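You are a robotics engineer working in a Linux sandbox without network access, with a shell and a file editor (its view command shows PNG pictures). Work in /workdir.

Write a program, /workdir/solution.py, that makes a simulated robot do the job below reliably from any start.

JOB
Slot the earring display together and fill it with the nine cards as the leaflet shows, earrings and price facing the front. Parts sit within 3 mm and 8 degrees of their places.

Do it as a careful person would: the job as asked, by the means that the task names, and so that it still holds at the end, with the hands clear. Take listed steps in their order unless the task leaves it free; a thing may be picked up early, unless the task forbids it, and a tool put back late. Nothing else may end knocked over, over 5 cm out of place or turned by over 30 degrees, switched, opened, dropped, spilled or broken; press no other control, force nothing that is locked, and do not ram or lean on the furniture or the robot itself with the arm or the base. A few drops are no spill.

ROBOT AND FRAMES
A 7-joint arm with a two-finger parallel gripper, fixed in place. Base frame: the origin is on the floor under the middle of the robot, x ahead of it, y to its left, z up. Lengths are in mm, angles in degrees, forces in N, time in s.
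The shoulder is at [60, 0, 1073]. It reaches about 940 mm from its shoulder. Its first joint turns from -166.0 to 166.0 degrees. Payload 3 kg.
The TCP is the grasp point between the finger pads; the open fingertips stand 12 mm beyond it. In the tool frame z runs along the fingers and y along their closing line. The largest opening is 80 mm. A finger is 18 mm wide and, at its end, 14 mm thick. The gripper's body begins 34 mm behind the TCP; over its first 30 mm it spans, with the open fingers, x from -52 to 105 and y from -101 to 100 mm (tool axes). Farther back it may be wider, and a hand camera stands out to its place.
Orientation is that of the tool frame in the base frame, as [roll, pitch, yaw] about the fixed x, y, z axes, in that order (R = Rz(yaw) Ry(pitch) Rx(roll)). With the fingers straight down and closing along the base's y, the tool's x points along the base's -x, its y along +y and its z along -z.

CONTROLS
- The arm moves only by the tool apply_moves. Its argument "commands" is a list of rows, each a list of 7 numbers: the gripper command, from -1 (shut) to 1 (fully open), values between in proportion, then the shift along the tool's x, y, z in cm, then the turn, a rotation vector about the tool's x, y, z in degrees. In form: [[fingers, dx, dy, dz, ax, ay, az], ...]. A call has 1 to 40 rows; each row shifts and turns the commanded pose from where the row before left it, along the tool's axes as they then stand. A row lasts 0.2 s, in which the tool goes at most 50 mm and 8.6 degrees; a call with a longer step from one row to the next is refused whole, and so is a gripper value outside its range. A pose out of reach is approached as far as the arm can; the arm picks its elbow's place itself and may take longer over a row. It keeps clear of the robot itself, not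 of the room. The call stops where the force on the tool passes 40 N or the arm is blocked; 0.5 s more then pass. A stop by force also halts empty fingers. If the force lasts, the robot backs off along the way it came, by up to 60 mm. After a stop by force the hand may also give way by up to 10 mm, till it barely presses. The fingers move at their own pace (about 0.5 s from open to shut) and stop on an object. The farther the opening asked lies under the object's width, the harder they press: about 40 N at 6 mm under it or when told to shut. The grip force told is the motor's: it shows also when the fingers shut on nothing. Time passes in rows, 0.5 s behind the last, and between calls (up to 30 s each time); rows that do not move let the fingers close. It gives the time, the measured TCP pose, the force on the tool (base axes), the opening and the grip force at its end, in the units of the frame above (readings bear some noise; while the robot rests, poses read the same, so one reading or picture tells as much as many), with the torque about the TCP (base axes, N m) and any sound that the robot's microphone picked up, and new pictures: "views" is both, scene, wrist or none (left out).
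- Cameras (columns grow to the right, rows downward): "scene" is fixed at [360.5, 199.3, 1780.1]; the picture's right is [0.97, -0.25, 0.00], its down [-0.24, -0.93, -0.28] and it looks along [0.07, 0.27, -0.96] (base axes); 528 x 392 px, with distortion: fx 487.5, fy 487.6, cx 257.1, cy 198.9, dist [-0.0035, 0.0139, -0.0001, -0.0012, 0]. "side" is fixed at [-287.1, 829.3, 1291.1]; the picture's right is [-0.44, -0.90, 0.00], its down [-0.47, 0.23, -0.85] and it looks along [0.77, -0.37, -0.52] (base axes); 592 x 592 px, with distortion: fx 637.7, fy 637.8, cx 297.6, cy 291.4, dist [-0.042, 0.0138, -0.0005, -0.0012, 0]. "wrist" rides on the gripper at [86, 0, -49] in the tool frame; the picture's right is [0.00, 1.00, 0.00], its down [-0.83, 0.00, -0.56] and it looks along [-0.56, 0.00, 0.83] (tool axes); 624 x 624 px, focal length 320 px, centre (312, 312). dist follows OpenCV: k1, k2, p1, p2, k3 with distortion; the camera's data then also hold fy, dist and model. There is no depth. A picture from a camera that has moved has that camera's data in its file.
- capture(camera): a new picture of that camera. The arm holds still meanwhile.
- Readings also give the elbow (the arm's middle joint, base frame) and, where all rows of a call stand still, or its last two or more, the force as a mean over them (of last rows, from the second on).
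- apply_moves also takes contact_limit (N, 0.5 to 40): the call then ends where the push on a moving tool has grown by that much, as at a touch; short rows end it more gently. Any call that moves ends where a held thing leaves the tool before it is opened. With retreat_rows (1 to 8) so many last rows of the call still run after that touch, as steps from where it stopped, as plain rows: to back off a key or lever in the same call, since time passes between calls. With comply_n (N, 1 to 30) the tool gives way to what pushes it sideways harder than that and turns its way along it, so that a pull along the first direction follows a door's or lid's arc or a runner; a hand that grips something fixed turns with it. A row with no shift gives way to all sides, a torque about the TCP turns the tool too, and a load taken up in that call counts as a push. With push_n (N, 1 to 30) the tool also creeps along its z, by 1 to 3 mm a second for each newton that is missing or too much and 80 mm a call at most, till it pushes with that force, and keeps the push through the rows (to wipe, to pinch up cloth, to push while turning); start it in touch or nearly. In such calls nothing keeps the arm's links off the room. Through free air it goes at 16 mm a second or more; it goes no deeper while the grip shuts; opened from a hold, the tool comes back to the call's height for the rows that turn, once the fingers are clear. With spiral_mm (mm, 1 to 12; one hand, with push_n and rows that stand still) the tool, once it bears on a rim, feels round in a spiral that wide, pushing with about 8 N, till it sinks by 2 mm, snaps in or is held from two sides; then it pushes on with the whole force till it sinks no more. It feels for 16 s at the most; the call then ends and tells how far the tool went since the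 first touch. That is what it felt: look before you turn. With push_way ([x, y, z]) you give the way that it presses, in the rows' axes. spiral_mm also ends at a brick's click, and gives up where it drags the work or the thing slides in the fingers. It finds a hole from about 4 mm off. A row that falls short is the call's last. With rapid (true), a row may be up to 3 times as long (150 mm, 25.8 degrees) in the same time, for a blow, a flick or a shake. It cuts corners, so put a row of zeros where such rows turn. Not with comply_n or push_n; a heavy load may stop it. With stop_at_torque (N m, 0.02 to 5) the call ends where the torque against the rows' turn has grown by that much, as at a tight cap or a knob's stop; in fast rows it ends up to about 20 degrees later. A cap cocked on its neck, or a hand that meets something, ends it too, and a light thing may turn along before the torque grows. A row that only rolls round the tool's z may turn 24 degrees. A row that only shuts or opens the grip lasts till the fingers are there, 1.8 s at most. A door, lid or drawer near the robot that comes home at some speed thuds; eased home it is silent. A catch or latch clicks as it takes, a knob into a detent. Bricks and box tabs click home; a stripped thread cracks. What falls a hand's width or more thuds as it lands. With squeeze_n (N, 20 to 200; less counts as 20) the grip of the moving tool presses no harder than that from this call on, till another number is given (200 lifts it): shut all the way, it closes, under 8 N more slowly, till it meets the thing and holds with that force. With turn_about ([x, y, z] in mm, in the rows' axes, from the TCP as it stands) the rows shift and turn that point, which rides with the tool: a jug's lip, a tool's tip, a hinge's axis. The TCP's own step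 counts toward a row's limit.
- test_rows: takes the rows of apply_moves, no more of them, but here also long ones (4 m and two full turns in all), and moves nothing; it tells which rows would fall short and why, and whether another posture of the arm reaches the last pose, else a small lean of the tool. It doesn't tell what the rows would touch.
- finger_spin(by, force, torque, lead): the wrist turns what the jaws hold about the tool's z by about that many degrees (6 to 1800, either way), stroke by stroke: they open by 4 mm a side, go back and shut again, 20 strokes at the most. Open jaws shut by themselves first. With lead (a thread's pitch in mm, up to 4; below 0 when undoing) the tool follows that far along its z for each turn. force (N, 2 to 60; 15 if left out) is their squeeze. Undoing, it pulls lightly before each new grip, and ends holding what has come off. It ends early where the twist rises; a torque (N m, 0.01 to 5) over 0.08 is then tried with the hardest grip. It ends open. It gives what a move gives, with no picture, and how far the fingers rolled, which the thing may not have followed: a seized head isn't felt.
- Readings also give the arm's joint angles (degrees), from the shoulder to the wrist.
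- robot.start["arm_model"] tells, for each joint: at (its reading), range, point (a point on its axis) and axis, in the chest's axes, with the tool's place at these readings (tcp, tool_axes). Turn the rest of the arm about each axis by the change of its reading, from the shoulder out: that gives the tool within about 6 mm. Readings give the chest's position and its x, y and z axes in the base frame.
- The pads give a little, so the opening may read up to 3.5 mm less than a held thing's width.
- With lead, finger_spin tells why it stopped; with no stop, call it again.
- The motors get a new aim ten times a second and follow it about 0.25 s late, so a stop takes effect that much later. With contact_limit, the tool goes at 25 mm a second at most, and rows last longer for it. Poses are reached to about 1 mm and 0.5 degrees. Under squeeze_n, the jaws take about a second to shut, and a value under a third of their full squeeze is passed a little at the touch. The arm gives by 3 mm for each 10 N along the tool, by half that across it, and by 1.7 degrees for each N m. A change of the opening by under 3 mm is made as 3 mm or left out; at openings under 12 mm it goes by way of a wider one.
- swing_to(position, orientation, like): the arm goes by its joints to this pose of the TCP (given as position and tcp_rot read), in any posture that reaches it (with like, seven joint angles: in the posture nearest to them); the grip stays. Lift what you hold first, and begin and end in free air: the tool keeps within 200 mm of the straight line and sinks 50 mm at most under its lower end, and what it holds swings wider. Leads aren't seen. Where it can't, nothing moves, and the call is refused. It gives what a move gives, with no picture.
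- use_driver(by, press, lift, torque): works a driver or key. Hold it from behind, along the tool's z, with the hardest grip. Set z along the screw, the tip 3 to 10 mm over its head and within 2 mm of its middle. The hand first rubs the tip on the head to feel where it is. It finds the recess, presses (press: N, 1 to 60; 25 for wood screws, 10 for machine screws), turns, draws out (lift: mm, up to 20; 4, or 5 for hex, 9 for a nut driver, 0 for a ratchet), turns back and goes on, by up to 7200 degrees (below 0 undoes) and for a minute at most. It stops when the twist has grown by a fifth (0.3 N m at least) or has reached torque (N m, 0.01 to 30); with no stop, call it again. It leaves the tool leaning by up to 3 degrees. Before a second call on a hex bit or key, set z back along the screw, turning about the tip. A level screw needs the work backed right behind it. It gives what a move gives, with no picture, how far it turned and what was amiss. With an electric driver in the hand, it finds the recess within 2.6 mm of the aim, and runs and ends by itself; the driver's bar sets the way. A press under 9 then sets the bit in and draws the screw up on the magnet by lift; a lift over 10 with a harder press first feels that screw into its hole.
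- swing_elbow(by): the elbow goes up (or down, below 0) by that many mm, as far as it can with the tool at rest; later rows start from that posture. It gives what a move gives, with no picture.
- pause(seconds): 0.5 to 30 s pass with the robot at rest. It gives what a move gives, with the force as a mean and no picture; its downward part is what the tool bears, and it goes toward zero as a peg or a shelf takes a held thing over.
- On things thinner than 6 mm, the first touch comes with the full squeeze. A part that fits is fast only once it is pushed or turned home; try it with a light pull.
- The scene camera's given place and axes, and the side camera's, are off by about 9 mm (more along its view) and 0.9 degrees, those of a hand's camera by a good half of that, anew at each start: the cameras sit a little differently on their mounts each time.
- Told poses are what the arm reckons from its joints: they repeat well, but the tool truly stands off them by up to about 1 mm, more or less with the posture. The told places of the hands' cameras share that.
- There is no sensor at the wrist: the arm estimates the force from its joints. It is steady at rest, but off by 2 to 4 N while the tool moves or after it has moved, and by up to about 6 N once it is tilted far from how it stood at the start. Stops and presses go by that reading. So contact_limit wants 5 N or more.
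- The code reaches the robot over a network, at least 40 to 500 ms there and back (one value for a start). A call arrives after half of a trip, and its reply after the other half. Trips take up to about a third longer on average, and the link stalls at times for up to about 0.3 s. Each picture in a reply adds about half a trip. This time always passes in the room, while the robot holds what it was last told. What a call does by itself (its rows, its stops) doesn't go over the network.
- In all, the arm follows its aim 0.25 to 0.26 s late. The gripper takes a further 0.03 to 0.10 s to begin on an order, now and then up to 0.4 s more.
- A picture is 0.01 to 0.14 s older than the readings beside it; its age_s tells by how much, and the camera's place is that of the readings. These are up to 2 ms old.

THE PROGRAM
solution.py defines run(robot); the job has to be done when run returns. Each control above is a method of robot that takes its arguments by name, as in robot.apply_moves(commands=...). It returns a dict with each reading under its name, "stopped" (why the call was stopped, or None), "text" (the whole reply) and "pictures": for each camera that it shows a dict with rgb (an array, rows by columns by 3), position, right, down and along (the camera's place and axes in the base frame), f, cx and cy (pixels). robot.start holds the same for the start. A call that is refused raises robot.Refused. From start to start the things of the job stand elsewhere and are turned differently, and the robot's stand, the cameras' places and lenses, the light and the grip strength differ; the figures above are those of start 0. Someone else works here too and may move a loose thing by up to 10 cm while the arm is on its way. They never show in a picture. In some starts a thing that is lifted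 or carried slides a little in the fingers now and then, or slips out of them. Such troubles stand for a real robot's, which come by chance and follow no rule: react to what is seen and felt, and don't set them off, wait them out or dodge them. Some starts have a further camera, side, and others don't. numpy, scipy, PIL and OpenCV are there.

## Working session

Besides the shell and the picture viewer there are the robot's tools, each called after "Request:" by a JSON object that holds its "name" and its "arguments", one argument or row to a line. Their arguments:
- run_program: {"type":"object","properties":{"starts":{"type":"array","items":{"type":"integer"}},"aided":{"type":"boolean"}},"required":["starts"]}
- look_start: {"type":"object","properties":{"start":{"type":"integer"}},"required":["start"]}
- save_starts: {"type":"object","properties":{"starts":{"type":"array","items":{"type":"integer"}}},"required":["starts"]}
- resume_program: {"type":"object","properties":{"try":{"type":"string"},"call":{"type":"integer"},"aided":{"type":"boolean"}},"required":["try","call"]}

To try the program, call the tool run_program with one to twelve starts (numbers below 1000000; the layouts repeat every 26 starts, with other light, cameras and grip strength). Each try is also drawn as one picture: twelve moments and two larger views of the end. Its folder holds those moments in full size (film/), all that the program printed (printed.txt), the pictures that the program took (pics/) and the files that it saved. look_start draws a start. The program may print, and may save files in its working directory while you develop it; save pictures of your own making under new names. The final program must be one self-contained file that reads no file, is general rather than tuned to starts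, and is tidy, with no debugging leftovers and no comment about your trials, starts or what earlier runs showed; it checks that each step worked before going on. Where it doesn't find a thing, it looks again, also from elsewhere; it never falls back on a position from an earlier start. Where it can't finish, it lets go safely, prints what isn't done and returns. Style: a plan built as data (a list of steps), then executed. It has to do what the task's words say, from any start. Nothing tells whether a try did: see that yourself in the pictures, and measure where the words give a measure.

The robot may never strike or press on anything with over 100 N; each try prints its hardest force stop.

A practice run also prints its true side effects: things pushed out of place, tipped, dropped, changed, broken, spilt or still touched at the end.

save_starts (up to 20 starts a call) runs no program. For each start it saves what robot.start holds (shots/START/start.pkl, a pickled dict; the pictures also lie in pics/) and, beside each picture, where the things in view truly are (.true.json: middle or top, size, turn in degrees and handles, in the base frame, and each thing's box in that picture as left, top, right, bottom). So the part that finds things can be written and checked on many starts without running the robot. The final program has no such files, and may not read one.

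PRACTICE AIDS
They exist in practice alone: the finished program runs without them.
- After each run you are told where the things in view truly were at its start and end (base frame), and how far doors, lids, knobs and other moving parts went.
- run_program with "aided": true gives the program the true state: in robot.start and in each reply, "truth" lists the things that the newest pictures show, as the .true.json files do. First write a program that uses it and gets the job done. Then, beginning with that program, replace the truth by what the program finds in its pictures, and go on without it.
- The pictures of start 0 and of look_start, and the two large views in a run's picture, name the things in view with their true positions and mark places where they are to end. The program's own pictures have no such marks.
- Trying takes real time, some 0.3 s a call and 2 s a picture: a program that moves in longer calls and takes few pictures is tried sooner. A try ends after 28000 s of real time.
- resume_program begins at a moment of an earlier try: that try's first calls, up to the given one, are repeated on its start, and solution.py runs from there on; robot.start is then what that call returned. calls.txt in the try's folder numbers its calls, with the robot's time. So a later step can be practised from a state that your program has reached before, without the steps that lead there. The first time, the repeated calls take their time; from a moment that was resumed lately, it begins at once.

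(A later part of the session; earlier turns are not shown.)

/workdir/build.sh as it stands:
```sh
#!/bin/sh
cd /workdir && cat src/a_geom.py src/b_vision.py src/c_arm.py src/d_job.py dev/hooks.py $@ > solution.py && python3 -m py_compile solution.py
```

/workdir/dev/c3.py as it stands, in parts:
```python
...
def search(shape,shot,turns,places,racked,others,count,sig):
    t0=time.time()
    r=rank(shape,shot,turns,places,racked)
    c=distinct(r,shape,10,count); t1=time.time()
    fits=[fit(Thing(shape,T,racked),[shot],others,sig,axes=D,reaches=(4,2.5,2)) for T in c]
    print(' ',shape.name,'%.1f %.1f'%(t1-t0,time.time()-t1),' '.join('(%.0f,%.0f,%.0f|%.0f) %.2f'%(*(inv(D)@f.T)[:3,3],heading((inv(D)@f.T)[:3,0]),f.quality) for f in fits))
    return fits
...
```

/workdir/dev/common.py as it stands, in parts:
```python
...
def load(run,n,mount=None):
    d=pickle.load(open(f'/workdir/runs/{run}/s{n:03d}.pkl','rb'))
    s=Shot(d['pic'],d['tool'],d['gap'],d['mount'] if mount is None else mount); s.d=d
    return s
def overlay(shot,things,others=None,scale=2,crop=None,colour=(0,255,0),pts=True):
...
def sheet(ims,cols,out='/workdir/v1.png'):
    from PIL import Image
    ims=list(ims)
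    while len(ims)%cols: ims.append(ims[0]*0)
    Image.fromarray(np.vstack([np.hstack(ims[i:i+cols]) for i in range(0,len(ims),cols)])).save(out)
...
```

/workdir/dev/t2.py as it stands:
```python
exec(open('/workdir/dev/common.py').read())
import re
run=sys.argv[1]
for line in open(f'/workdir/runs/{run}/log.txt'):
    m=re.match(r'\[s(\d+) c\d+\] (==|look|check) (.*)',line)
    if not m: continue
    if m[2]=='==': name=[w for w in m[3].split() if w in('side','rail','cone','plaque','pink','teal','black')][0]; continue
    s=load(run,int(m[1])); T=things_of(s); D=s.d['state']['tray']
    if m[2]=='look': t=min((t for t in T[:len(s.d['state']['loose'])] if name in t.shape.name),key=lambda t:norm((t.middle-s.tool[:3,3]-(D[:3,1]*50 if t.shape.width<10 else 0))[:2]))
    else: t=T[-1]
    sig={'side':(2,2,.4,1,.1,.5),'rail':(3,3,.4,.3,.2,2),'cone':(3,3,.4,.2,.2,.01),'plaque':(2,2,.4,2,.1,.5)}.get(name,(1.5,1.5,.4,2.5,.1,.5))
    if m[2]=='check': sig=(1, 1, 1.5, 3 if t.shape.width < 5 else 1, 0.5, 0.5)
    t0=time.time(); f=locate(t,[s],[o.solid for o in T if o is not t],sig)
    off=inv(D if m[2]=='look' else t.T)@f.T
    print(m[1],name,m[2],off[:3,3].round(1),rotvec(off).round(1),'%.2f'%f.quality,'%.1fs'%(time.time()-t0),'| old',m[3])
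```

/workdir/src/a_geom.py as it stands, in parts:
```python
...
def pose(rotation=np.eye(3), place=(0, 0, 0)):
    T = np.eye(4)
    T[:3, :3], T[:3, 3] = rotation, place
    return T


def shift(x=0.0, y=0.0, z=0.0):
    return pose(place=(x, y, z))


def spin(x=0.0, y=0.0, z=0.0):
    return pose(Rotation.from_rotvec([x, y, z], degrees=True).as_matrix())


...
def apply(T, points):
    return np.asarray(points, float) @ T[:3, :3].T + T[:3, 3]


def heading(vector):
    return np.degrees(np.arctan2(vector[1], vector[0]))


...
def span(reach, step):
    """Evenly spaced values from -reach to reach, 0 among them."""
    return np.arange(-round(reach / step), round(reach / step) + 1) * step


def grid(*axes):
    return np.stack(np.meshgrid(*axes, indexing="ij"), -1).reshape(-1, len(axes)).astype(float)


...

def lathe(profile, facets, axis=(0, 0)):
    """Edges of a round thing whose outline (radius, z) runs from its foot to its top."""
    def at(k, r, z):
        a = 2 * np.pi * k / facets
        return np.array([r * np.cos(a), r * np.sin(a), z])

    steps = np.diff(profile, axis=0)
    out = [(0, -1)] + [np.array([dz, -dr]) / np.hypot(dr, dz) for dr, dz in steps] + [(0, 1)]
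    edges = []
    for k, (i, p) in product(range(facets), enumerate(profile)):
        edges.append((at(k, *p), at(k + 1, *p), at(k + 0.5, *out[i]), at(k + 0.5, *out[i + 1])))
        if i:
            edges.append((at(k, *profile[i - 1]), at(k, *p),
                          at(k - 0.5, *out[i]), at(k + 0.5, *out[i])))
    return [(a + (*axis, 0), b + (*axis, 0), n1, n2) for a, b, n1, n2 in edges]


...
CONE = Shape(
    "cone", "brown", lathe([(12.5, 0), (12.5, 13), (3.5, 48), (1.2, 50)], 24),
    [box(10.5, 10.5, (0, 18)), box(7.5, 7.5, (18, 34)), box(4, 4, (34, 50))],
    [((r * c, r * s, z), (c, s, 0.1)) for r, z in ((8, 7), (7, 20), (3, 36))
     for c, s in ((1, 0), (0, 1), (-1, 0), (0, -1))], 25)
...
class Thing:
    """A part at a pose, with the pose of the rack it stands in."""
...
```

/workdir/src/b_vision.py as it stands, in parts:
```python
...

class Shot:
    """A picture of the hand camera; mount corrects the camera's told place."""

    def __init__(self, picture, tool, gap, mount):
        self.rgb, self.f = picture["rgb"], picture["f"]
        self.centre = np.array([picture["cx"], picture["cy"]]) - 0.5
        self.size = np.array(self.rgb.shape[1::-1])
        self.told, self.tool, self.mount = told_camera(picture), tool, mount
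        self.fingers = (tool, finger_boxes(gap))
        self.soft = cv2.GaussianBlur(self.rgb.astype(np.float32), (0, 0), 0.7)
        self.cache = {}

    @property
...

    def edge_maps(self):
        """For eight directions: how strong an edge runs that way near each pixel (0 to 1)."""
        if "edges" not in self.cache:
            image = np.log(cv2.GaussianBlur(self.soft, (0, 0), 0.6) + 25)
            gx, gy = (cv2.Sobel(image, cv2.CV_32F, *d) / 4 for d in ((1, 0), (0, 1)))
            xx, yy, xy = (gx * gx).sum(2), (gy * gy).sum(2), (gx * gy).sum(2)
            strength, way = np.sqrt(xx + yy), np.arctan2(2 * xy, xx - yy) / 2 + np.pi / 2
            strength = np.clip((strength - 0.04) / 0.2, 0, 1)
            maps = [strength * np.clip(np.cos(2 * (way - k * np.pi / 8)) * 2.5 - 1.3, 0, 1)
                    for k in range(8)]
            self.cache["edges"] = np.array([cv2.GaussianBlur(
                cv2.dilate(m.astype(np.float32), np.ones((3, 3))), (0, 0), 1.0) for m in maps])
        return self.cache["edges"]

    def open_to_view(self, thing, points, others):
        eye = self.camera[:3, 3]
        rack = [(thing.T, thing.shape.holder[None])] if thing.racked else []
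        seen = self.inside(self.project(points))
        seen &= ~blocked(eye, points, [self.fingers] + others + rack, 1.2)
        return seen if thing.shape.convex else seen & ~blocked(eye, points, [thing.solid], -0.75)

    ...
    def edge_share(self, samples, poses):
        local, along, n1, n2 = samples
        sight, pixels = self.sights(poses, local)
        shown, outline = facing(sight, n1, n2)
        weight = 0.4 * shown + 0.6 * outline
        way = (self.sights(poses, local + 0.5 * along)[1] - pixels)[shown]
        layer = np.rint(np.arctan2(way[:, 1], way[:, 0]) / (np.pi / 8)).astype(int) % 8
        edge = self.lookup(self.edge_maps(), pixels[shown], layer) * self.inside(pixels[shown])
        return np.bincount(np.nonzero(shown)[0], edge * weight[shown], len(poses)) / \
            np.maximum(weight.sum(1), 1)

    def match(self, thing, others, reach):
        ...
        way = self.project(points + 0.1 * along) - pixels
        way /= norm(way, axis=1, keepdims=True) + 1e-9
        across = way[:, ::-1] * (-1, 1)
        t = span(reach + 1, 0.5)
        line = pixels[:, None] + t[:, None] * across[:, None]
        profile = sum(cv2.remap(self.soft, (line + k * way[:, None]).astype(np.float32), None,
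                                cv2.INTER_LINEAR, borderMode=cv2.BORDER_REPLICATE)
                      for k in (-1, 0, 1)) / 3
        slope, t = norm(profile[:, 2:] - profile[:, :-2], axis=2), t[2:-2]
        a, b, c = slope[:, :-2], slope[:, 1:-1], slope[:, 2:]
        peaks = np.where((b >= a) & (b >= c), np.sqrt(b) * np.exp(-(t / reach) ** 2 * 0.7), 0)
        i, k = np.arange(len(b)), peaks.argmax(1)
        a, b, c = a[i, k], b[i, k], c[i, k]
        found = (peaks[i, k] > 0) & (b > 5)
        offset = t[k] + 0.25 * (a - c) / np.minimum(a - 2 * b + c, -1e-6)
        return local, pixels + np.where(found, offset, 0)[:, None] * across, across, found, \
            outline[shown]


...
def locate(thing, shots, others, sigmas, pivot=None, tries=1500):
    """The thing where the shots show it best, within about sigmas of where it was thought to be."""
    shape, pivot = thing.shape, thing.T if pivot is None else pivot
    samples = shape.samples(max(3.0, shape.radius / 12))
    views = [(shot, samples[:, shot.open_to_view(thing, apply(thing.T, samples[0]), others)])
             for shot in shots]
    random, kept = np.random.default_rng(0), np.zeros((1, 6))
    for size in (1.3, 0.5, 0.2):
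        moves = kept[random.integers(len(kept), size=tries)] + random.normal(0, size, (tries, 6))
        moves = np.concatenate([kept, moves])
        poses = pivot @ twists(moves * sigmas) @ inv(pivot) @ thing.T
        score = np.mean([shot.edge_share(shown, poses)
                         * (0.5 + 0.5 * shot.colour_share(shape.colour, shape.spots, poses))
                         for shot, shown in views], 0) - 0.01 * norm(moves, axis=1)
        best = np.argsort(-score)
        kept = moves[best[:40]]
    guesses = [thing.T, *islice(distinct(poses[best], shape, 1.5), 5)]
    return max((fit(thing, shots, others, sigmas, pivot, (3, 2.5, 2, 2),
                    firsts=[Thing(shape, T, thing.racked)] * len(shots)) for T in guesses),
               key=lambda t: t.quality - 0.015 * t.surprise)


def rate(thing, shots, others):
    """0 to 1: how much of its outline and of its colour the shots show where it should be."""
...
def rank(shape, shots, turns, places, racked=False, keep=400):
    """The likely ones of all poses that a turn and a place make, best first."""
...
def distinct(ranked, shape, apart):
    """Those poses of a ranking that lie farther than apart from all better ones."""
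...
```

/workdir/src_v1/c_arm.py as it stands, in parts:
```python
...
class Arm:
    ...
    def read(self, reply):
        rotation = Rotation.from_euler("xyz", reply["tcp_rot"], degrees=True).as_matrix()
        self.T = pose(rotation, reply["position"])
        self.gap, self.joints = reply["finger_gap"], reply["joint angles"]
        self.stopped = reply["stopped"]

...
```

View /workdir/v1.png

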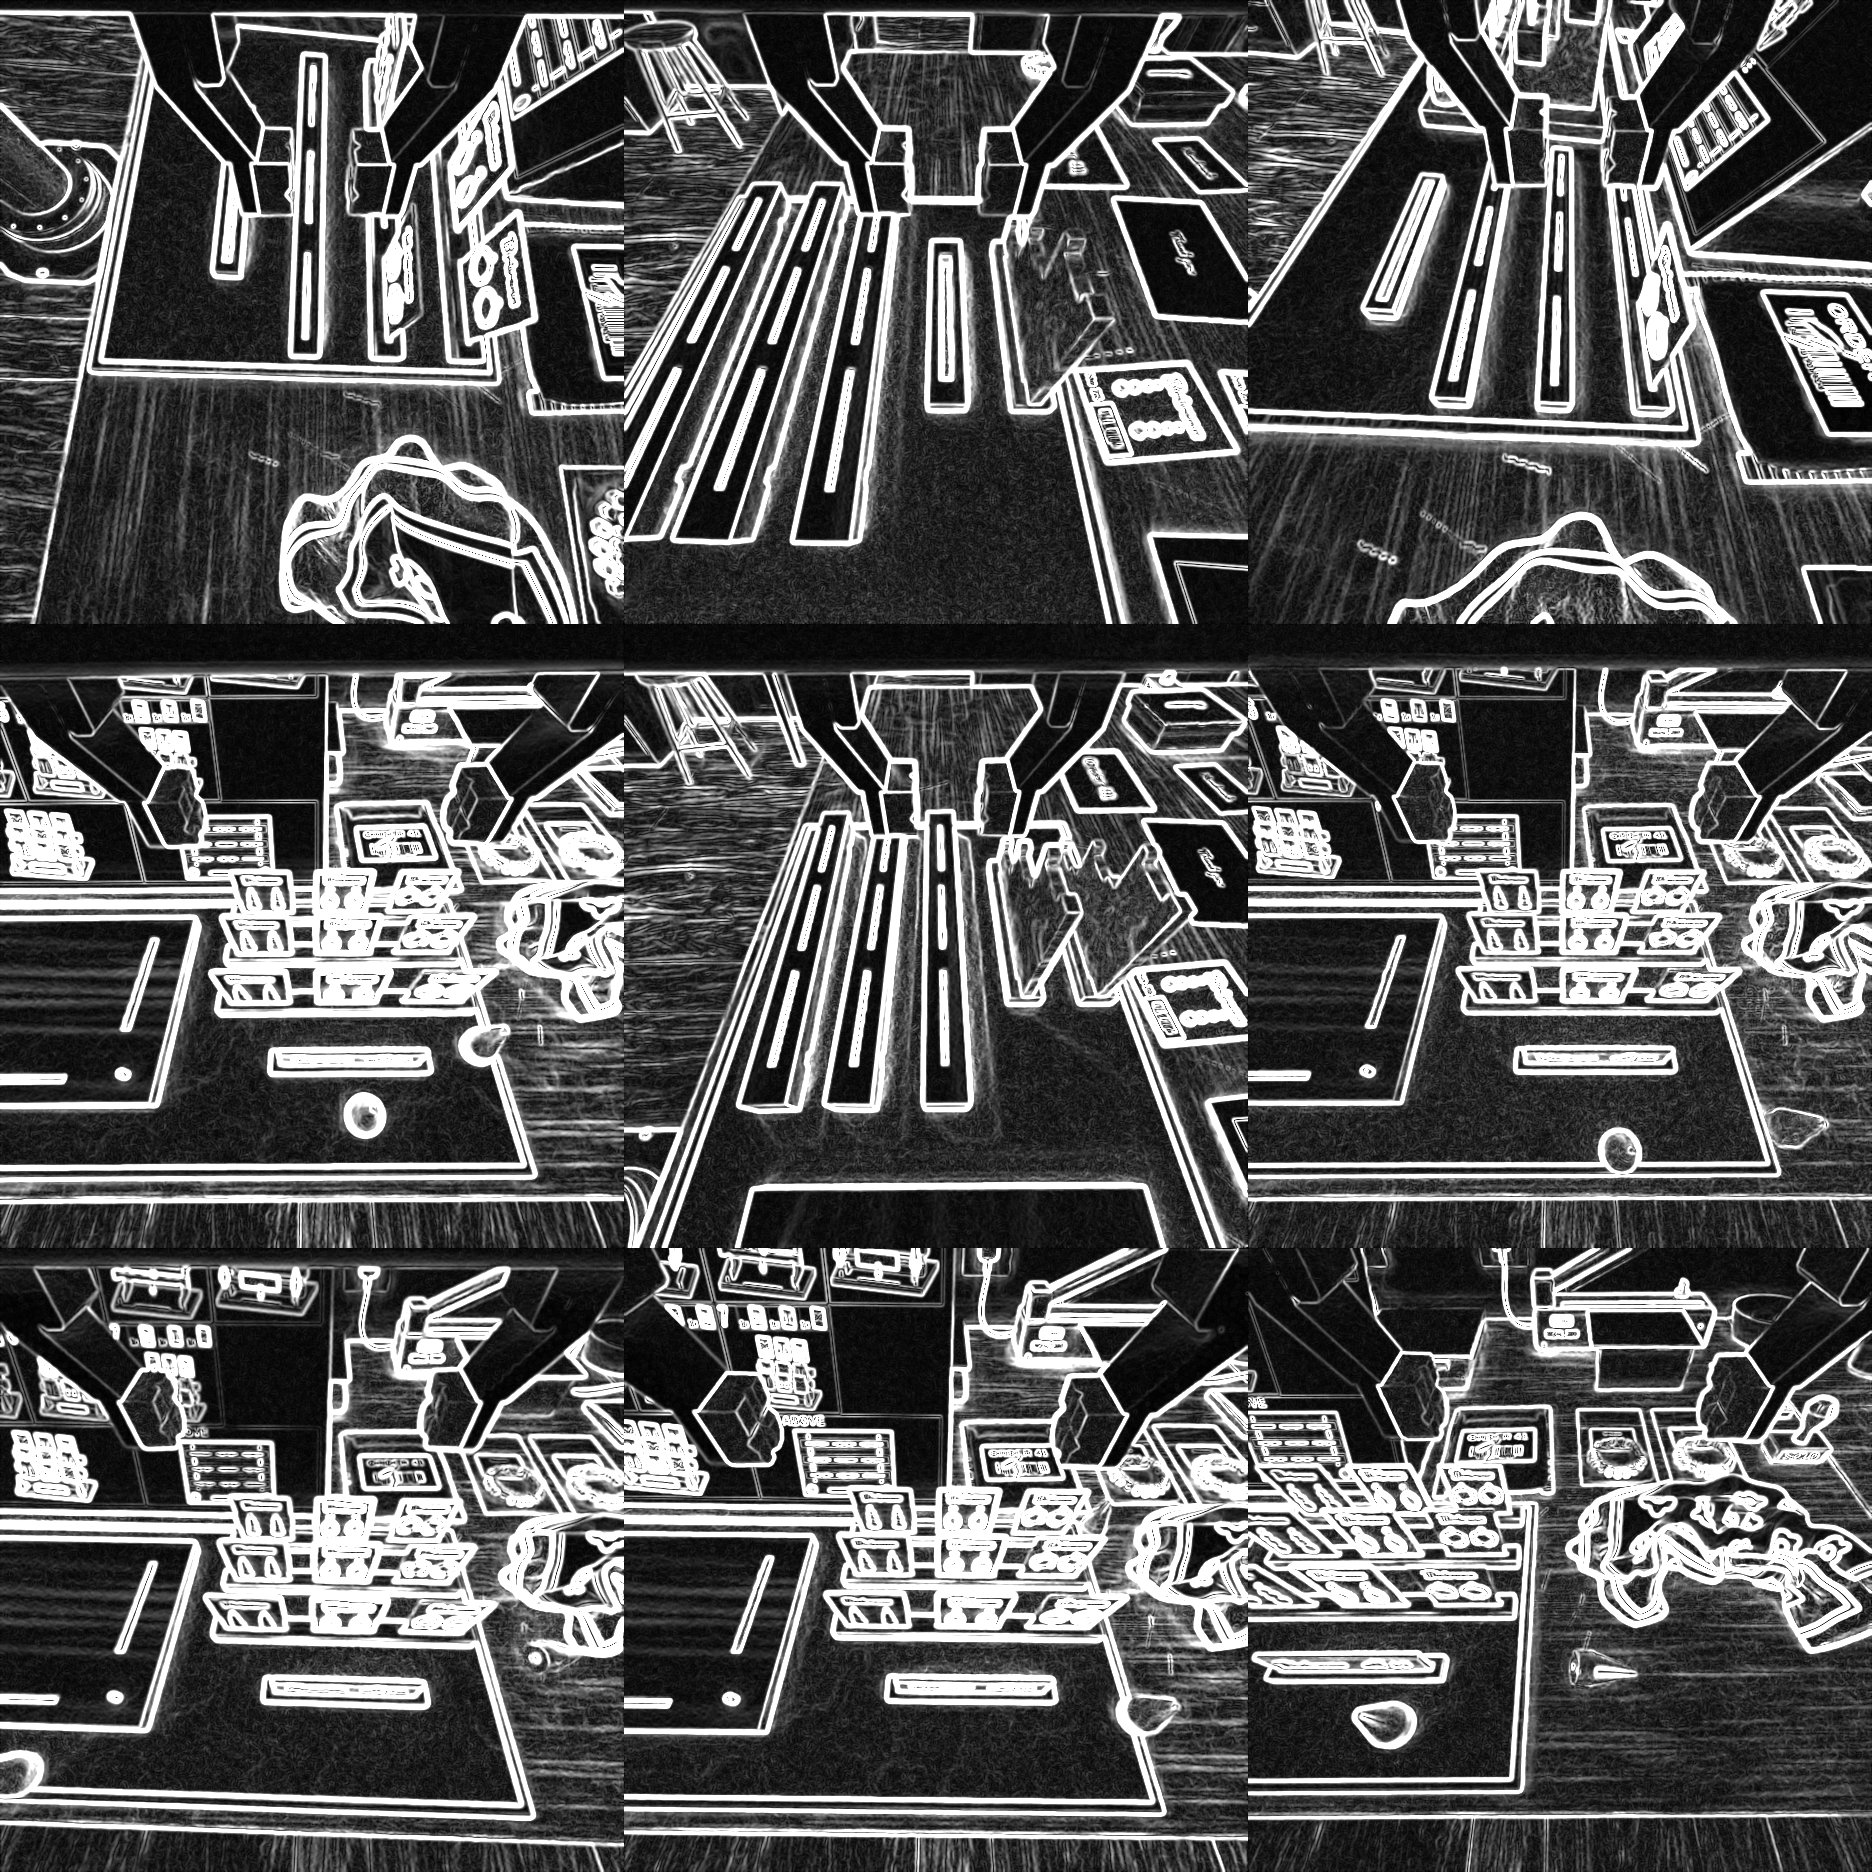

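```bash
cd /workdir && python3 - <<'E'
p='src/b_vision.py'; s=open(p).read()
old=s[s.index("    def edge_maps(self):"):s.index("    def open_to_view")]
s=s.replace(old,'')
s=s.replace('''class Shot:
''','''def edge_maps(soft):
    """For eight directions: how clear an edge runs that way near each pixel (0 to 1).

    Steps of colour count by how far they stand out of the picture's grain and shading. The
    matrix that scales them so is given too.
    """
    image = np.log(cv2.GaussianBlur(soft, (0, 0), 0.65) + 25)
    gx, gy = (cv2.Sobel(image, cv2.CV_32F, *d) / 4 for d in ((1, 0), (0, 1)))
    grain = np.concatenate([g[::3, ::3].reshape(-1, 3) for g in (gx, gy)])
    for _ in range(6):
        scale = np.linalg.cholesky(inv(grain.T @ grain / len(grain) + 4e-6 * np.eye(3)))
        grain = grain[norm(grain @ scale, axis=1) < 3.5]
    gx, gy = gx @ scale, gy @ scale
    xx, yy, xy = (gx * gx).sum(2), (gy * gy).sum(2), (gx * gy).sum(2)
    strength, way = np.sqrt(np.hypot(xx - yy, 2 * xy)), np.arctan2(2 * xy, xx - yy) / 2
    here, across = np.indices(way.shape)[::-1], np.array([np.cos(way), np.sin(way)])
    ridge = np.all([strength >= cv2.remap(strength, *np.float32(here + k * across),
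                                          cv2.INTER_LINEAR) for k in (-1, 1)], 0)
    clear = ridge * np.clip((strength - 2.2) / 4, 0, 1)
    maps = [np.float32(clear * np.clip(-np.cos(2 * way - k * np.pi / 4) * 2.5 - 1.3, 0, 1))
            for k in range(8)]
    return np.array([cv2.GaussianBlur(cv2.dilate(m, np.ones((3, 3))), (0, 0), 0.8)
                     for m in maps]), scale


class Shot:
''')
s=s.replace("        self.cache = {}\n","        self.edges, self.scale = edge_maps(self.soft)\n        self.cache = {}\n")
s=s.replace(".edge_maps()",".edges")
s=s.replace("        slope, t = norm(profile[:, 2:] - profile[:, :-2], axis=2), t[2:-2]\n","        profile = profile / (profile.mean(1, keepdims=True) + 25) @ self.scale\n        slope, t = norm(profile[:, 2:] - profile[:, :-2], axis=2), t[2:-2]\n")
s=s.replace("np.sqrt(b) * np.exp(-(t / reach) ** 2 * 0.7)","np.log1p(b) * np.exp(-(t / reach) ** 2 * 0.7)")
s=s.replace("(b > 5)","(b > 1.5)")
open(p,'w').write(s)
E
python3 dev/t2.py 011_start1;  python3 dev/t2.py 011_start11
```

```text
9 side look [-274.6   49.2    0.1] [-0.1  0.  -0.1] 0.93 0.4s | old (-274.7 49.2 0.1) (-0.1 0.0 -0.1) 0.94
11 side check [-0.   0.1 -0.9] [ 0.  -0.  -0.1] 0.92 0.4s | old (-0.0 0.1 -0.9) (0.0 -0.0 -0.1) 0.90
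12 side look [-274.2   93.5   -0.5] [-0.2  0.  -0.2] 0.92 0.3s | old (-274.4 93.6 -0.6) (-0.1 0.0 -0.2) 0.80
14 side check [-0.2  0.2 -0.6] [ 0.1 -0.1  0.1] 0.91 0.4s | old (-0.2 0.2 -0.6) (0.1 -0.1 0.1) 0.86
15 rail look [-271.2  -90.9    0.4] [ 0.  -0.1  1. ] 0.99 0.4s | old (-271.5 -90.9 0.3) (0.0 -0.1 1.0) 1.00
17 rail check [ 0.1  0.7 -0. ] [ 0.  -0.1 -0.1] 0.99 0.4s | old (0.1 0.7 -0.0) (0.0 -0.1 -0.1) 0.99
18 rail look [-271.3  -45.7    0.4] [ 0.  -0.1 -1. ] 0.99 0.4s | old (-271.3 -45.7 0.4) (0.0 -0.1 -1.0) 1.00
20 rail check [ 0.1 -0.   0.3] [ 0.3 -0.1  0.2] 1.00 0.4s | old (0.1 -0.0 0.3) (0.2 -0.1 0.2) 1.00
21 rail look [-271.7   -0.7    0.4] [ 0.1 -0.1 -0. ] 0.99 0.4s | old (-271.8 -0.8 0.3) (0.1 -0.1 0.0) 1.00
23 rail check [ 0.7 -0.3  0.2] [ 0.1 -0.   0.1] 0.99 0.4s | old (0.6 -0.2 0.3) (0.1 -0.1 0.1) 0.98
24 cone look [ 180.4 -107.1   -0.1] [-0. -0.  0.] 1.00 0.6s | old (180.5 -107.2 -0.4) (-0.0 0.0 -0.0) 0.96
26 cone check [ 0.  -0.  -0.2] [-0.1  0.1 -0. ] 0.95 0.7s | old (0.1 -0.1 -0.2) (-0.2 0.1 -0.0) 0.89
27 cone look [ 225.2 -110.1   -0.3] [ 0.1 -0.1  0. ] 1.00 0.8s | old (225.3 -110.0 -0.3) (0.0 -0.1 0.0) 1.00
29 cone check [-0.6  0.3 -0.7] [-0.2  0.2 -0. ] 0.93 0.5s | old (-0.6 0.3 -0.5) (0.0 0.2 -0.0) 0.86
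30 plaque look [275.5 -54.1   0. ] [ 1.2  0.  -0.1] 1.00 0.3s | old (275.4 -54.3 0.0) (0.9 0.0 -0.1) 1.00
32 plaque check [-0.5 -0.8 -1.5] [-2.6  0.2  0. ] 0.94 0.3s | old (-0.3 -0.1 -0.0) (0.5 -0.0 -0.2) 1.00
34 pink look [200.   -4.7  -0. ] [ 5.1  0.  -0.1] 1.00 0.3s | old (199.9 -4.6 -0.1) (5.2 0.0 -0.1) 1.00
36 pink check [ 0.1 -0.1 -0.2] [ 4.7 -0.1 -0.1] 1.00 0.3s | old (-0.6 -0.1 2.3) (4.3 -0.2 0.0) 0.60
37 teal look [275.6  -4.6  -0.4] [ 5.1  0.  -0.5] 0.99 0.3s | old (275.8 -4.7 -0.3) (5.1 0.0 -0.3) 1.00
39 teal check [-0.1 -0.2 -0.9] [ 4.6 -0.1 -0.3] 0.99 0.2s | old (-0.5 -0.2 0.6) (-4.6 0.0 -0.0) 0.13
40 black look [349.5  -4.4   0.2] [4.8 0.  0.1] 0.97 0.2s | old (349.4 -4.3 0.2) (4.8 0.0 0.2) 0.98
42 black check [ 0.3  0.1 -1.4] [ 4.6 -0.  -0.2] 1.00 0.3s | old (0.4 -0.9 -0.5) (3.0 0.4 0.1) 0.29
43 pink look [203.1  39.8   0.4] [ 1.6  0.  -0.2] 0.70 0.3s | old (203.3 38.9 0.3) (0.9 0.0 -0.2) 0.67
45 pink check [-0.2 -0.5 -0.2] [ 4.1  0.  -0.2] 1.00 0.3s | old (-0.4 -1.5 0.8) (2.4 0.3 0.1) 0.32
46 teal look [275.2  44.8  -0. ] [ 4.8  0.  -0.4] 1.00 0.3s | old (275.5 44.6 -0.0) (4.8 0.0 -0.2) 1.00
48 teal check [ 0.   0.1 -0.4] [ 4.1 -0.1 -0.2] 0.92 0.2s | old (-0.4 0.1 2.0) (3.8 -0.1 -0.1) 0.74
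49 black look [349.1  45.3   0.3] [4.9 0.  0. ] 0.94 0.2s | old (350.8 44.3 -0.3) (5.1 0.0 -0.3) 1.00
51 black check [ 0.3  0.3 -1.4] [ 4.1 -0.1 -0.2] 0.99 0.3s | old (-0.2 0.3 1.4) (4.1 -0.1 0.0) 0.61
52 pink look [200.2  93.5   0. ] [ 5.1  0.  -0.3] 1.00 0.3s | old (200.2 93.6 -0.0) (5.2 -0.0 -0.3) 0.98
54 pink check [ 0.7  0.5 -0.5] [ 4.5  0.1 -0.2] 1.00 0.3s | old (0.1 0.4 1.8) (4.1 -0.1 -0.0) 0.79
55 teal look [275.2  93.6  -0.3] [ 5.1  0.  -0.4] 0.98 0.3s | old (275.3 93.5 -0.1) (5.1 0.0 -0.3) 1.00
57 teal check [-0.8 -0.6  1.9] [ 3.3 -0.2  0.3] 0.84 0.2s | old (-0.3 -1.4 1.5) (2.5 0.2 0.7) 0.70
58 black look [350.6  93.2  -0.4] [ 5.8  0.  -0.3] 0.97 0.3s | old (348.9 93.9 0.1) (5.3 0.0 0.3) 0.66
60 black check [ 0.  -0.1 -1.3] [ 4.2 -0.2  0.1] 0.93 0.3s | old (0.1 -0.6 -0.7) (2.6 0.2 0.1) 0.25
9 side look [-274.8   49.4    0.3] [ 0.1  0.  -0. ] 0.89 0.4s | old (-274.8 49.5 0.3) (0.2 0.0 0.0) 0.88
11 side check [-0.5  0.3 -0.6] [ 0.  -0.   0.1] 0.90 0.3s | old (-0.4 0.3 -0.6) (0.0 -0.1 0.2) 0.88
12 side look [-274.8   94.7    0. ] [ 0.1 -0.  -0.1] 0.83 0.3s | old (-274.9 94.7 -0.0) (0.1 -0.0 -0.1) 0.69
14 side check [ 0.3  0.5 -0.5] [ 0.1 -0.  -0.2] 0.95 0.4s | old (0.3 0.3 -0.5) (-0.1 0.0 -0.2) 0.91
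15 rail look [-270.8  -90.2    0.6] [ 0.  -0.1  1. ] 0.99 0.4s | old (-271.0 -90.2 0.5) (0.0 -0.1 1.0) 1.00
17 rail check [0.4 0.3 0.8] [ 0.1 -0.1 -0.1] 0.99 0.4s | old (0.4 0.3 0.8) (0.1 -0.1 -0.1) 0.99
18 rail look [-271.2  -45.3    0.4] [-0.1 -0.2 -1. ] 0.99 0.4s | old (-271.0 -45.3 0.5) (-0.1 -0.1 -1.0) 1.00
20 rail check [-0.1  0.7  0.8] [ 0.  -0.1  0.1] 0.98 0.3s | old (-0.1 0.7 0.8) (0.0 -0.1 0.1) 0.96
21 rail look [-270.6   -0.5    0.7] [ 0.1 -0.1  0. ] 1.00 0.4s | old (-271.3 -0.5 0.5) (0.1 -0.1 0.0) 1.00
23 rail check [-0.   0.8  0.3] [-0.1 -0.  -0. ] 0.99 0.4s | old (-0.0 0.8 0.3) (-0.1 -0.0 -0.0) 0.99
24 cone look [ 126.2 -117.6   -0.2] [ 0.1  0.2 -0. ] 0.98 0.8s | old (126.3 -117.7 -0.2) (0.1 0.1 -0.0) 0.98
26 cone check [ 0.2 -0.1 -0. ] [-0.1  0.1 -0. ] 0.95 0.7s | old (0.3 -0.0 0.1) (0.1 -0.0 -0.0) 0.94
27 cone look [292.2 -86.4   0. ] [ 0.1 -0.  -0. ] 0.99 0.8s | old (292.2 -86.5 0.2) (0.1 -0.0 -0.0) 0.99
29 cone check [ 0.1 -0.  -0.2] [0.1 0.2 0. ] 0.95 0.6s | old (0.0 -0.2 0.1) (0.4 0.2 0.0) 0.98
30 plaque look [275.3 -54.3   0. ] [1.1 0.  0. ] 1.00 0.2s | old (275.2 -54.3 0.0) (1.1 0.0 0.1) 1.00
32 plaque check [-0.2  0.4  0. ] [-0.3 -0.  -0.1] 1.00 0.3s | old (-0.1 0.3 0.1) (-0.3 0.0 -0.1) 1.00
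34 pink look [199.9  -4.4   0.1] [ 5.3 -0.   0. ] 1.00 0.3s | old (199.9 -4.5 0.0) (5.2 -0.0 -0.0) 1.00
36 pink check [ 0.2 -0.4 -0.3] [ 4.4 -0.   0.1] 1.00 0.3s | old (-0.6 -0.4 2.4) (4.1 -0.2 0.2) 0.61
37 teal look [275.1  -5.6  -0.1] [ 5.1  0.  -0.2] 0.98 0.3s | old (275.0 -5.4 -0.0) (5.4 0.0 -0.2) 1.00
39 teal check [ 0.1  0.1 -0.4] [ 4.2 -0.1 -0. ] 0.98 0.2s | old (-0.5 0.2 2.6) (4.1 -0.3 0.2) 0.60
40 black look [350.3  -5.7  -0.3] [ 5.2  0.  -0.2] 0.99 0.3s | old (350.2 -5.6 -0.2) (5.3 0.0 -0.1) 0.75
42 black check [ 0.6  0.1 -1.2] [ 4.3  0.1 -0.1] 1.00 0.3s | old (-0.1 0.2 1.5) (4.1 -0.1 0.0) 0.57
43 pink look [199.8  93.6   0.1] [ 5.2 -0.  -0.2] 1.00 0.3s | old (200.0 93.3 0.1) (5.0 -0.0 -0.2) 0.97
45 pink check [ 0.2  0.  -0.9] [ 4.3 -0.  -0.1] 1.00 0.3s | old (-0.3 -0.2 1.5) (3.7 -0.1 0.1) 0.59
46 teal look [274.3  46.4  -0.3] [ 7.2 -0.  -0.1] 0.77 0.2s | old (274.2 46.5 -0.3) (7.3 -0.0 -0.1) 0.82
48 teal check [ 0.3  0.1 -0.3] [ 4.3  0.  -0.1] 0.96 0.3s | old (-0.3 0.2 2.4) (4.1 -0.2 0.1) 0.61
49 black look [350.5  43.6  -0.1] [ 6.2  0.  -0.1] 0.92 0.3s | old (350.1 44.6 0.1) (7.0 0.0 0.3) 0.51
51 black check [ 0.4  0.3 -1. ] [ 4.5  0.1 -0.1] 1.00 0.3s | old (-0.1 0.2 1.4) (3.8 -0.2 0.1) 0.53
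```

```bash
cd /workdir && python3 - <<'E'
p='src/b_vision.py'; s=open(p).read()
s=s.replace("islice(distinct(poses[best], shape, 1.5), 5)","islice(distinct(poses[best], shape, 1.0), 8)")
open(p,'w').write(s)
E
cat > dev/c9.py <<'E'
exec(open('/workdir/dev/common.py').read())
ims=[]
for st in (13,17,18,22,23,25):
  run=f'007_start{st}'; D,m=pickle.load(open(f'runs/{run}/cal2.pkl','rb'))
  c={13:(410,-100,10),17:(450,-20,0),18:(452,11,0),22:(415,111,10),23:(455,17,0),25:(445,-55,0)}[st]
  for n in (11,12,13,14):
    s=load(run,n,m)
    if st==13: print(n,(inv(D)@s.tool)[:3,3],(inv(D)@s.camera)[:3,3],(inv(D)@s.camera)[:3,2])
    ims.append(overlay(s,[],scale=2,crop=(apply(D,c),60)))
    s.rgb=np.dstack([np.uint8(s.edges.max(0)*255)]*3)
    ims.append(overlay(s,[],scale=2,crop=(apply(D,c),60)))
sheet(ims,8)
E
python3 dev/c9.py
```

```text
11 [250.45 -30.66 221.54] [ 244.72 -118.41  274.84] [ 0.01  0.57 -0.82]
12 [429.57 -28.94 200.  ] [ 423.51 -116.93  253.03] [ 0.01  0.57 -0.82]
13 [450.43  29.93 150.81] [509.07 -36.37 203.33] [-0.4   0.4  -0.82]
14 [439.91  39.89 138.78] [528.36  34.06 191.79] [-0.57  0.01 -0.82]
```

View /workdir/v1.png

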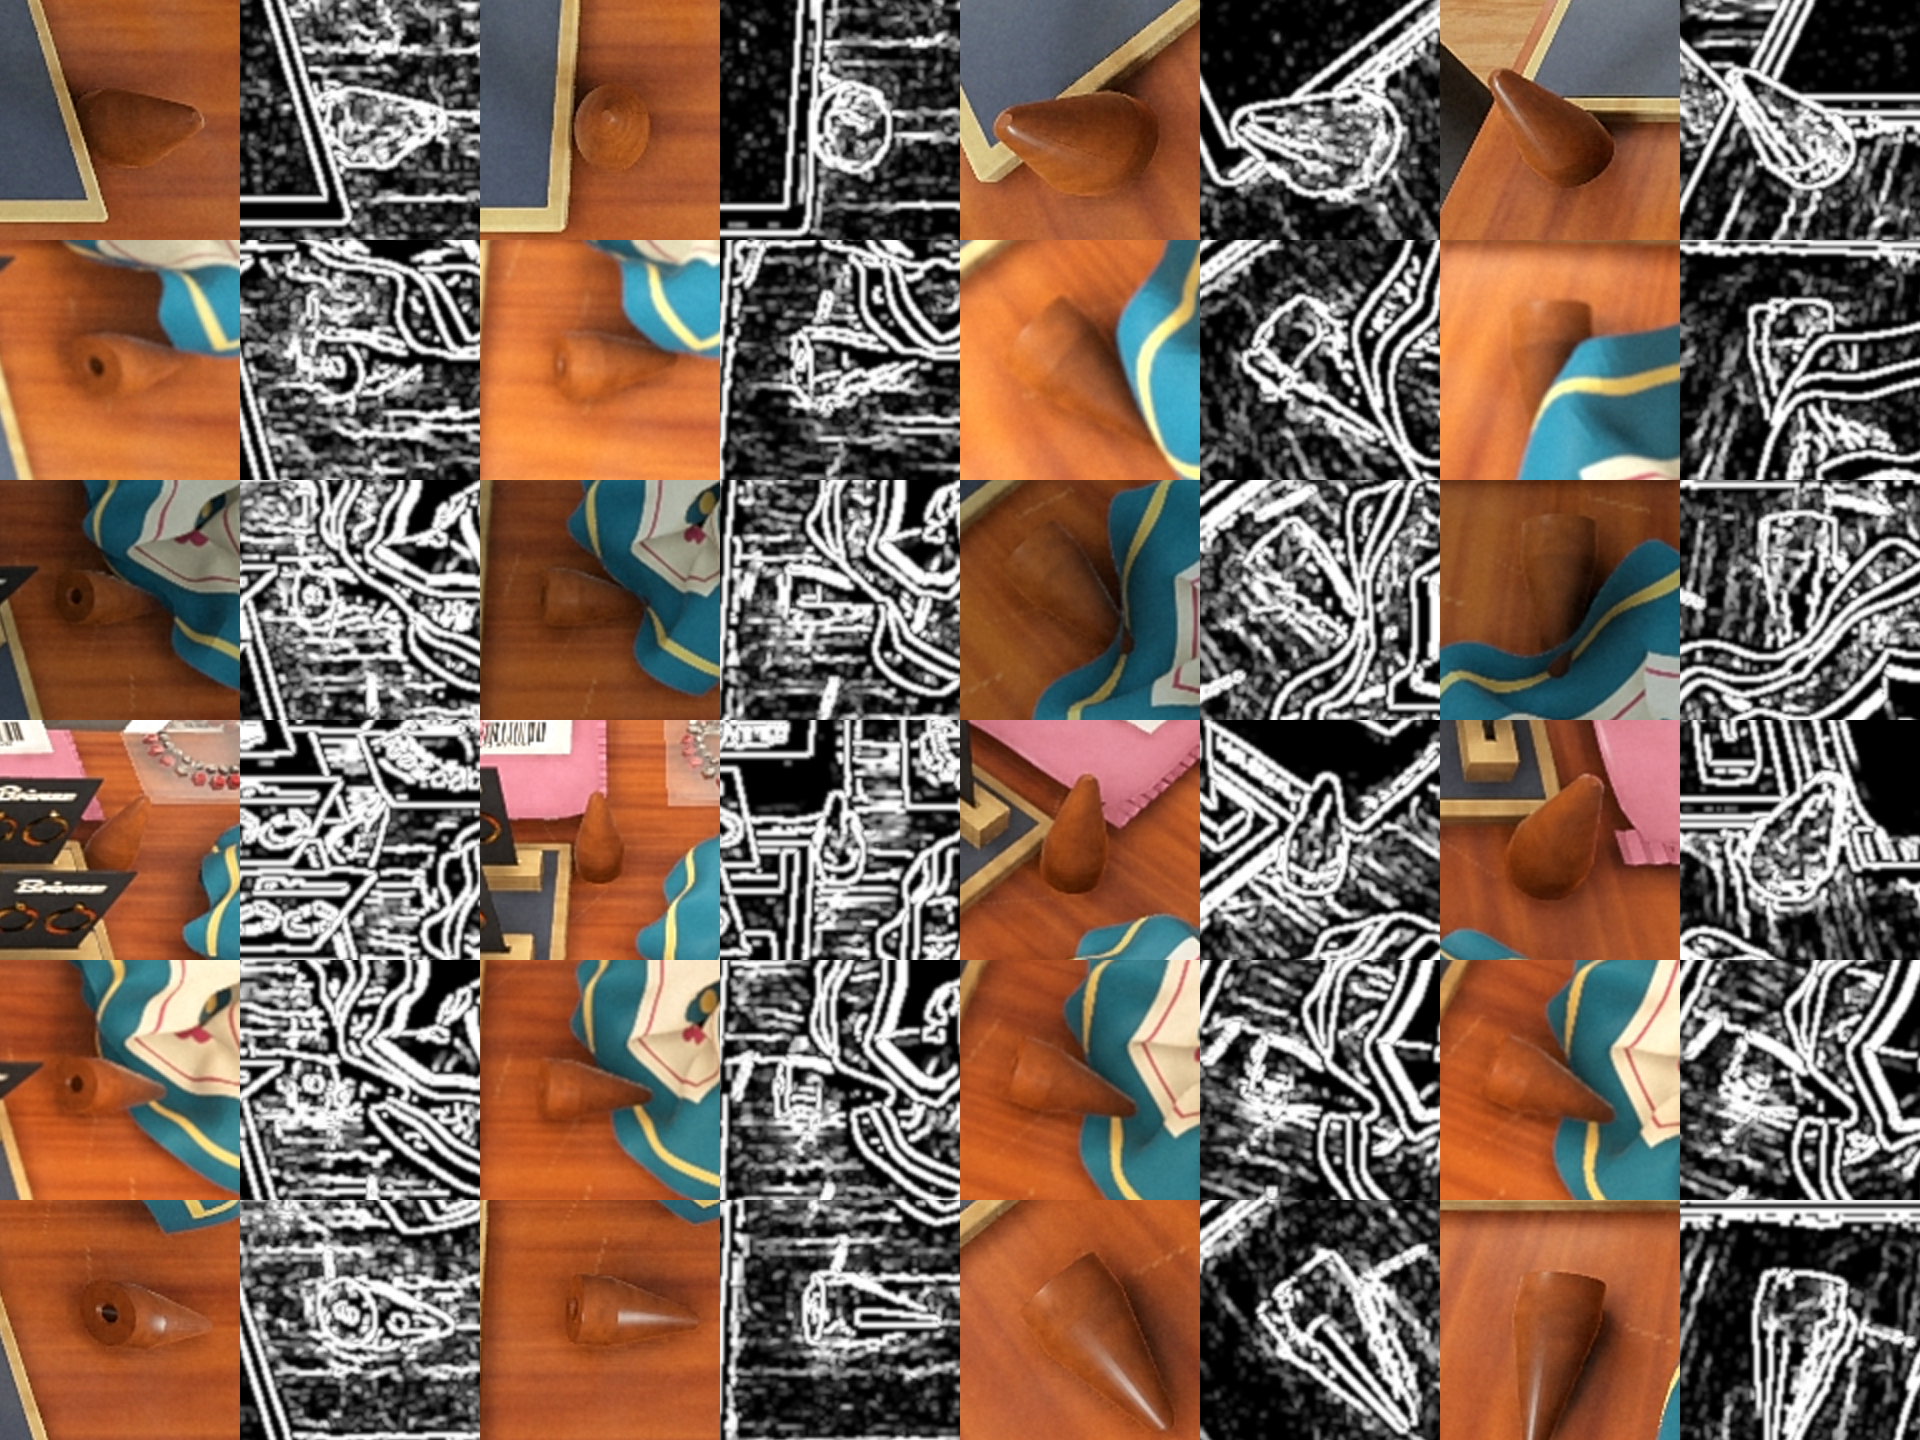

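```bash
cd /workdir && python3 - <<'E'
p='src/a_geom.py'; s=open(p).read()
s=s.replace('''def lathe(profile''','''def hole(radius, facets=12):
    p = [apply(spin(z=360 * k / facets), (radius, 0, 0)) for k in range(facets)]
    return [(p[i - 1], p[i], (0, 0, -1), (0, 0, -1)) for i in range(facets)]


def lathe(profile''')
s=s.replace("(3.5, 48), (1.2, 50)], 24),","(3.5, 48), (1.2, 50)], 24) + hole(3.6),")
open(p,'w').write(s)
E
cat > dev/c10.py <<'E'
exec(open('/workdir/dev/common.py').read())
ims=[]
def resting(shape,turn):
    T=shift(*-apply(turn,shape.middle))@turn
    return shift(z=-apply(T,shape.corners)[:,2].min())@T
for st in (13,17,18,22,23,25):
  run=f'007_start{st}'; D,m=pickle.load(open(f'runs/{run}/cal2.pkl','rb')); D=shift(*D[:3,3])@spin(z=heading(D[:3,0]))
  shots=[load(run,n,m) for n in map(int,sys.argv[1:])]
  level=pose(D[:3,:3])
  turns=[level]+[level@resting(CONE,spin(z=a)@spin(y=t)) for a in range(0,360,12) for t in (90,104.4)]
  places=apply(D,grid(460+span(60,3),span(150,3),[-9]))
  t0=time.time(); ranked=rank(CONE,shots,turns,places); t1=time.time()
  fits=[]
  for T in islice(distinct(ranked,CONE,10),4):
      pivot=shift(*apply(T,CONE.middle))@level
      f=locate(Thing(CONE,T),shots,[],(2,2,.4,.5,.5,5),pivot,tries=300); fits.append(f)
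      print(st,apply(inv(D),f.middle).round(0),(inv(D)@f.T)[:3,2],'%.2f'%f.quality,[round(rate(f,[s],[]),2) for s in shots])
  print('%.1f %.1f'%(t1-t0,time.time()-t1))
  f=max(fits,key=lambda t:t.quality)
  ims+=[overlay(s,[f],[],2,(f.middle,60)) for s in shots]
sheet(ims,len(shots)*2)
E
python3 dev/c10.py 11 12 13 14
```

```text
13 [ 414. -102.   16.] [ 0.01 -0.    1.  ] 0.83 [0.79, 0.82, 0.92, 0.8]
13 [431. -11.   0.] [ 0.82 -0.52 -0.25] 0.42 [0.48, 0.41, 0.37, 0.43]
13 [ 417. -115.    3.] [-0.05  1.    0.  ] 0.35 [0.53, 0.36, 0.24, 0.23]
13 [428. -36.  -0.] [ 0.85  0.47 -0.25] 0.36 [0.45, 0.46, 0.25, 0.3]
44.3 6.9
17 [459. -19.  -0.] [ 0.95  0.18 -0.24] 0.60 [0.63, 0.76, 0.58, 0.28]
17 [426.  99.   0.] [ 0.97 -0.03 -0.25] 0.32 [0.41, 0.43, 0.29, 0.16]
17 [429. 100.   0.] [-0.9   0.37 -0.25] 0.34 [0.5, 0.5, 0.26, 0.09]
17 [423.  61.   0.] [ 0.03 -0.97 -0.25] 0.30 [0.32, 0.3, 0.22, 0.37]
39.7 6.5
18 [451.  12.  -0.] [ 0.97  0.03 -0.25] 0.73 [0.77, 0.7, 0.82, 0.63]
18 [451.  12.  -0.] [ 0.97  0.02 -0.25] 0.73 [0.76, 0.69, 0.83, 0.64]
18 [445.   9.   3.] [ 1.  0. -0.] 0.56 [0.6, 0.55, 0.59, 0.51]
18 [449.  12.   4.] [-0.91  0.42  0.  ] 0.41 [0.37, 0.44, 0.54, 0.3]
37.0 6.3
22 [414. 111.  16.] [0. 0. 1.] 0.84 [0.62, 0.94, 0.91, 0.92]
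22 [425.  99.   0.] [ 0.97  0.03 -0.25] 0.36 [0.42, 0.44, 0.39, 0.2]
22 [428. -18.   1.] [ 0.95 -0.16 -0.26] 0.45 [0.63, 0.59, 0.26, 0.33]
22 [427. -18.   3.] [-0.97 -0.26  0.  ] 0.42 [0.6, 0.38, 0.47, 0.21]
35.9 6.4
23 [455.  13.   0.] [ 0.97  0.04 -0.24] 0.83 [0.7, 0.86, 0.86, 0.88]
23 [426.  62.  -0.] [ 0.97  0.   -0.26] 0.41 [0.44, 0.46, 0.39, 0.34]
23 [428.  95.   0.] [ 0.97 -0.05 -0.24] 0.49 [0.49, 0.56, 0.47, 0.46]
23 [421.  65.   4.] [-1.   -0.03 -0.  ] 0.45 [0.45, 0.42, 0.48, 0.43]
38.8 6.0
25 [459. -54.  -0.] [ 0.97 -0.02 -0.25] 0.78 [0.77, 0.8, 0.71, 0.83]
25 [458. -53.   4.] [-0.9   0.43  0.  ] 0.41 [0.54, 0.4, 0.33, 0.34]
25 [433.  10.   0.] [ 0.97 -0.01 -0.25] 0.39 [0.62, 0.39, 0.25, 0.29]
25 [424.  46.   0.] [ 0.97 -0.05 -0.25] 0.36 [0.55, 0.38, 0.33, 0.15]
37.1 6.5
```

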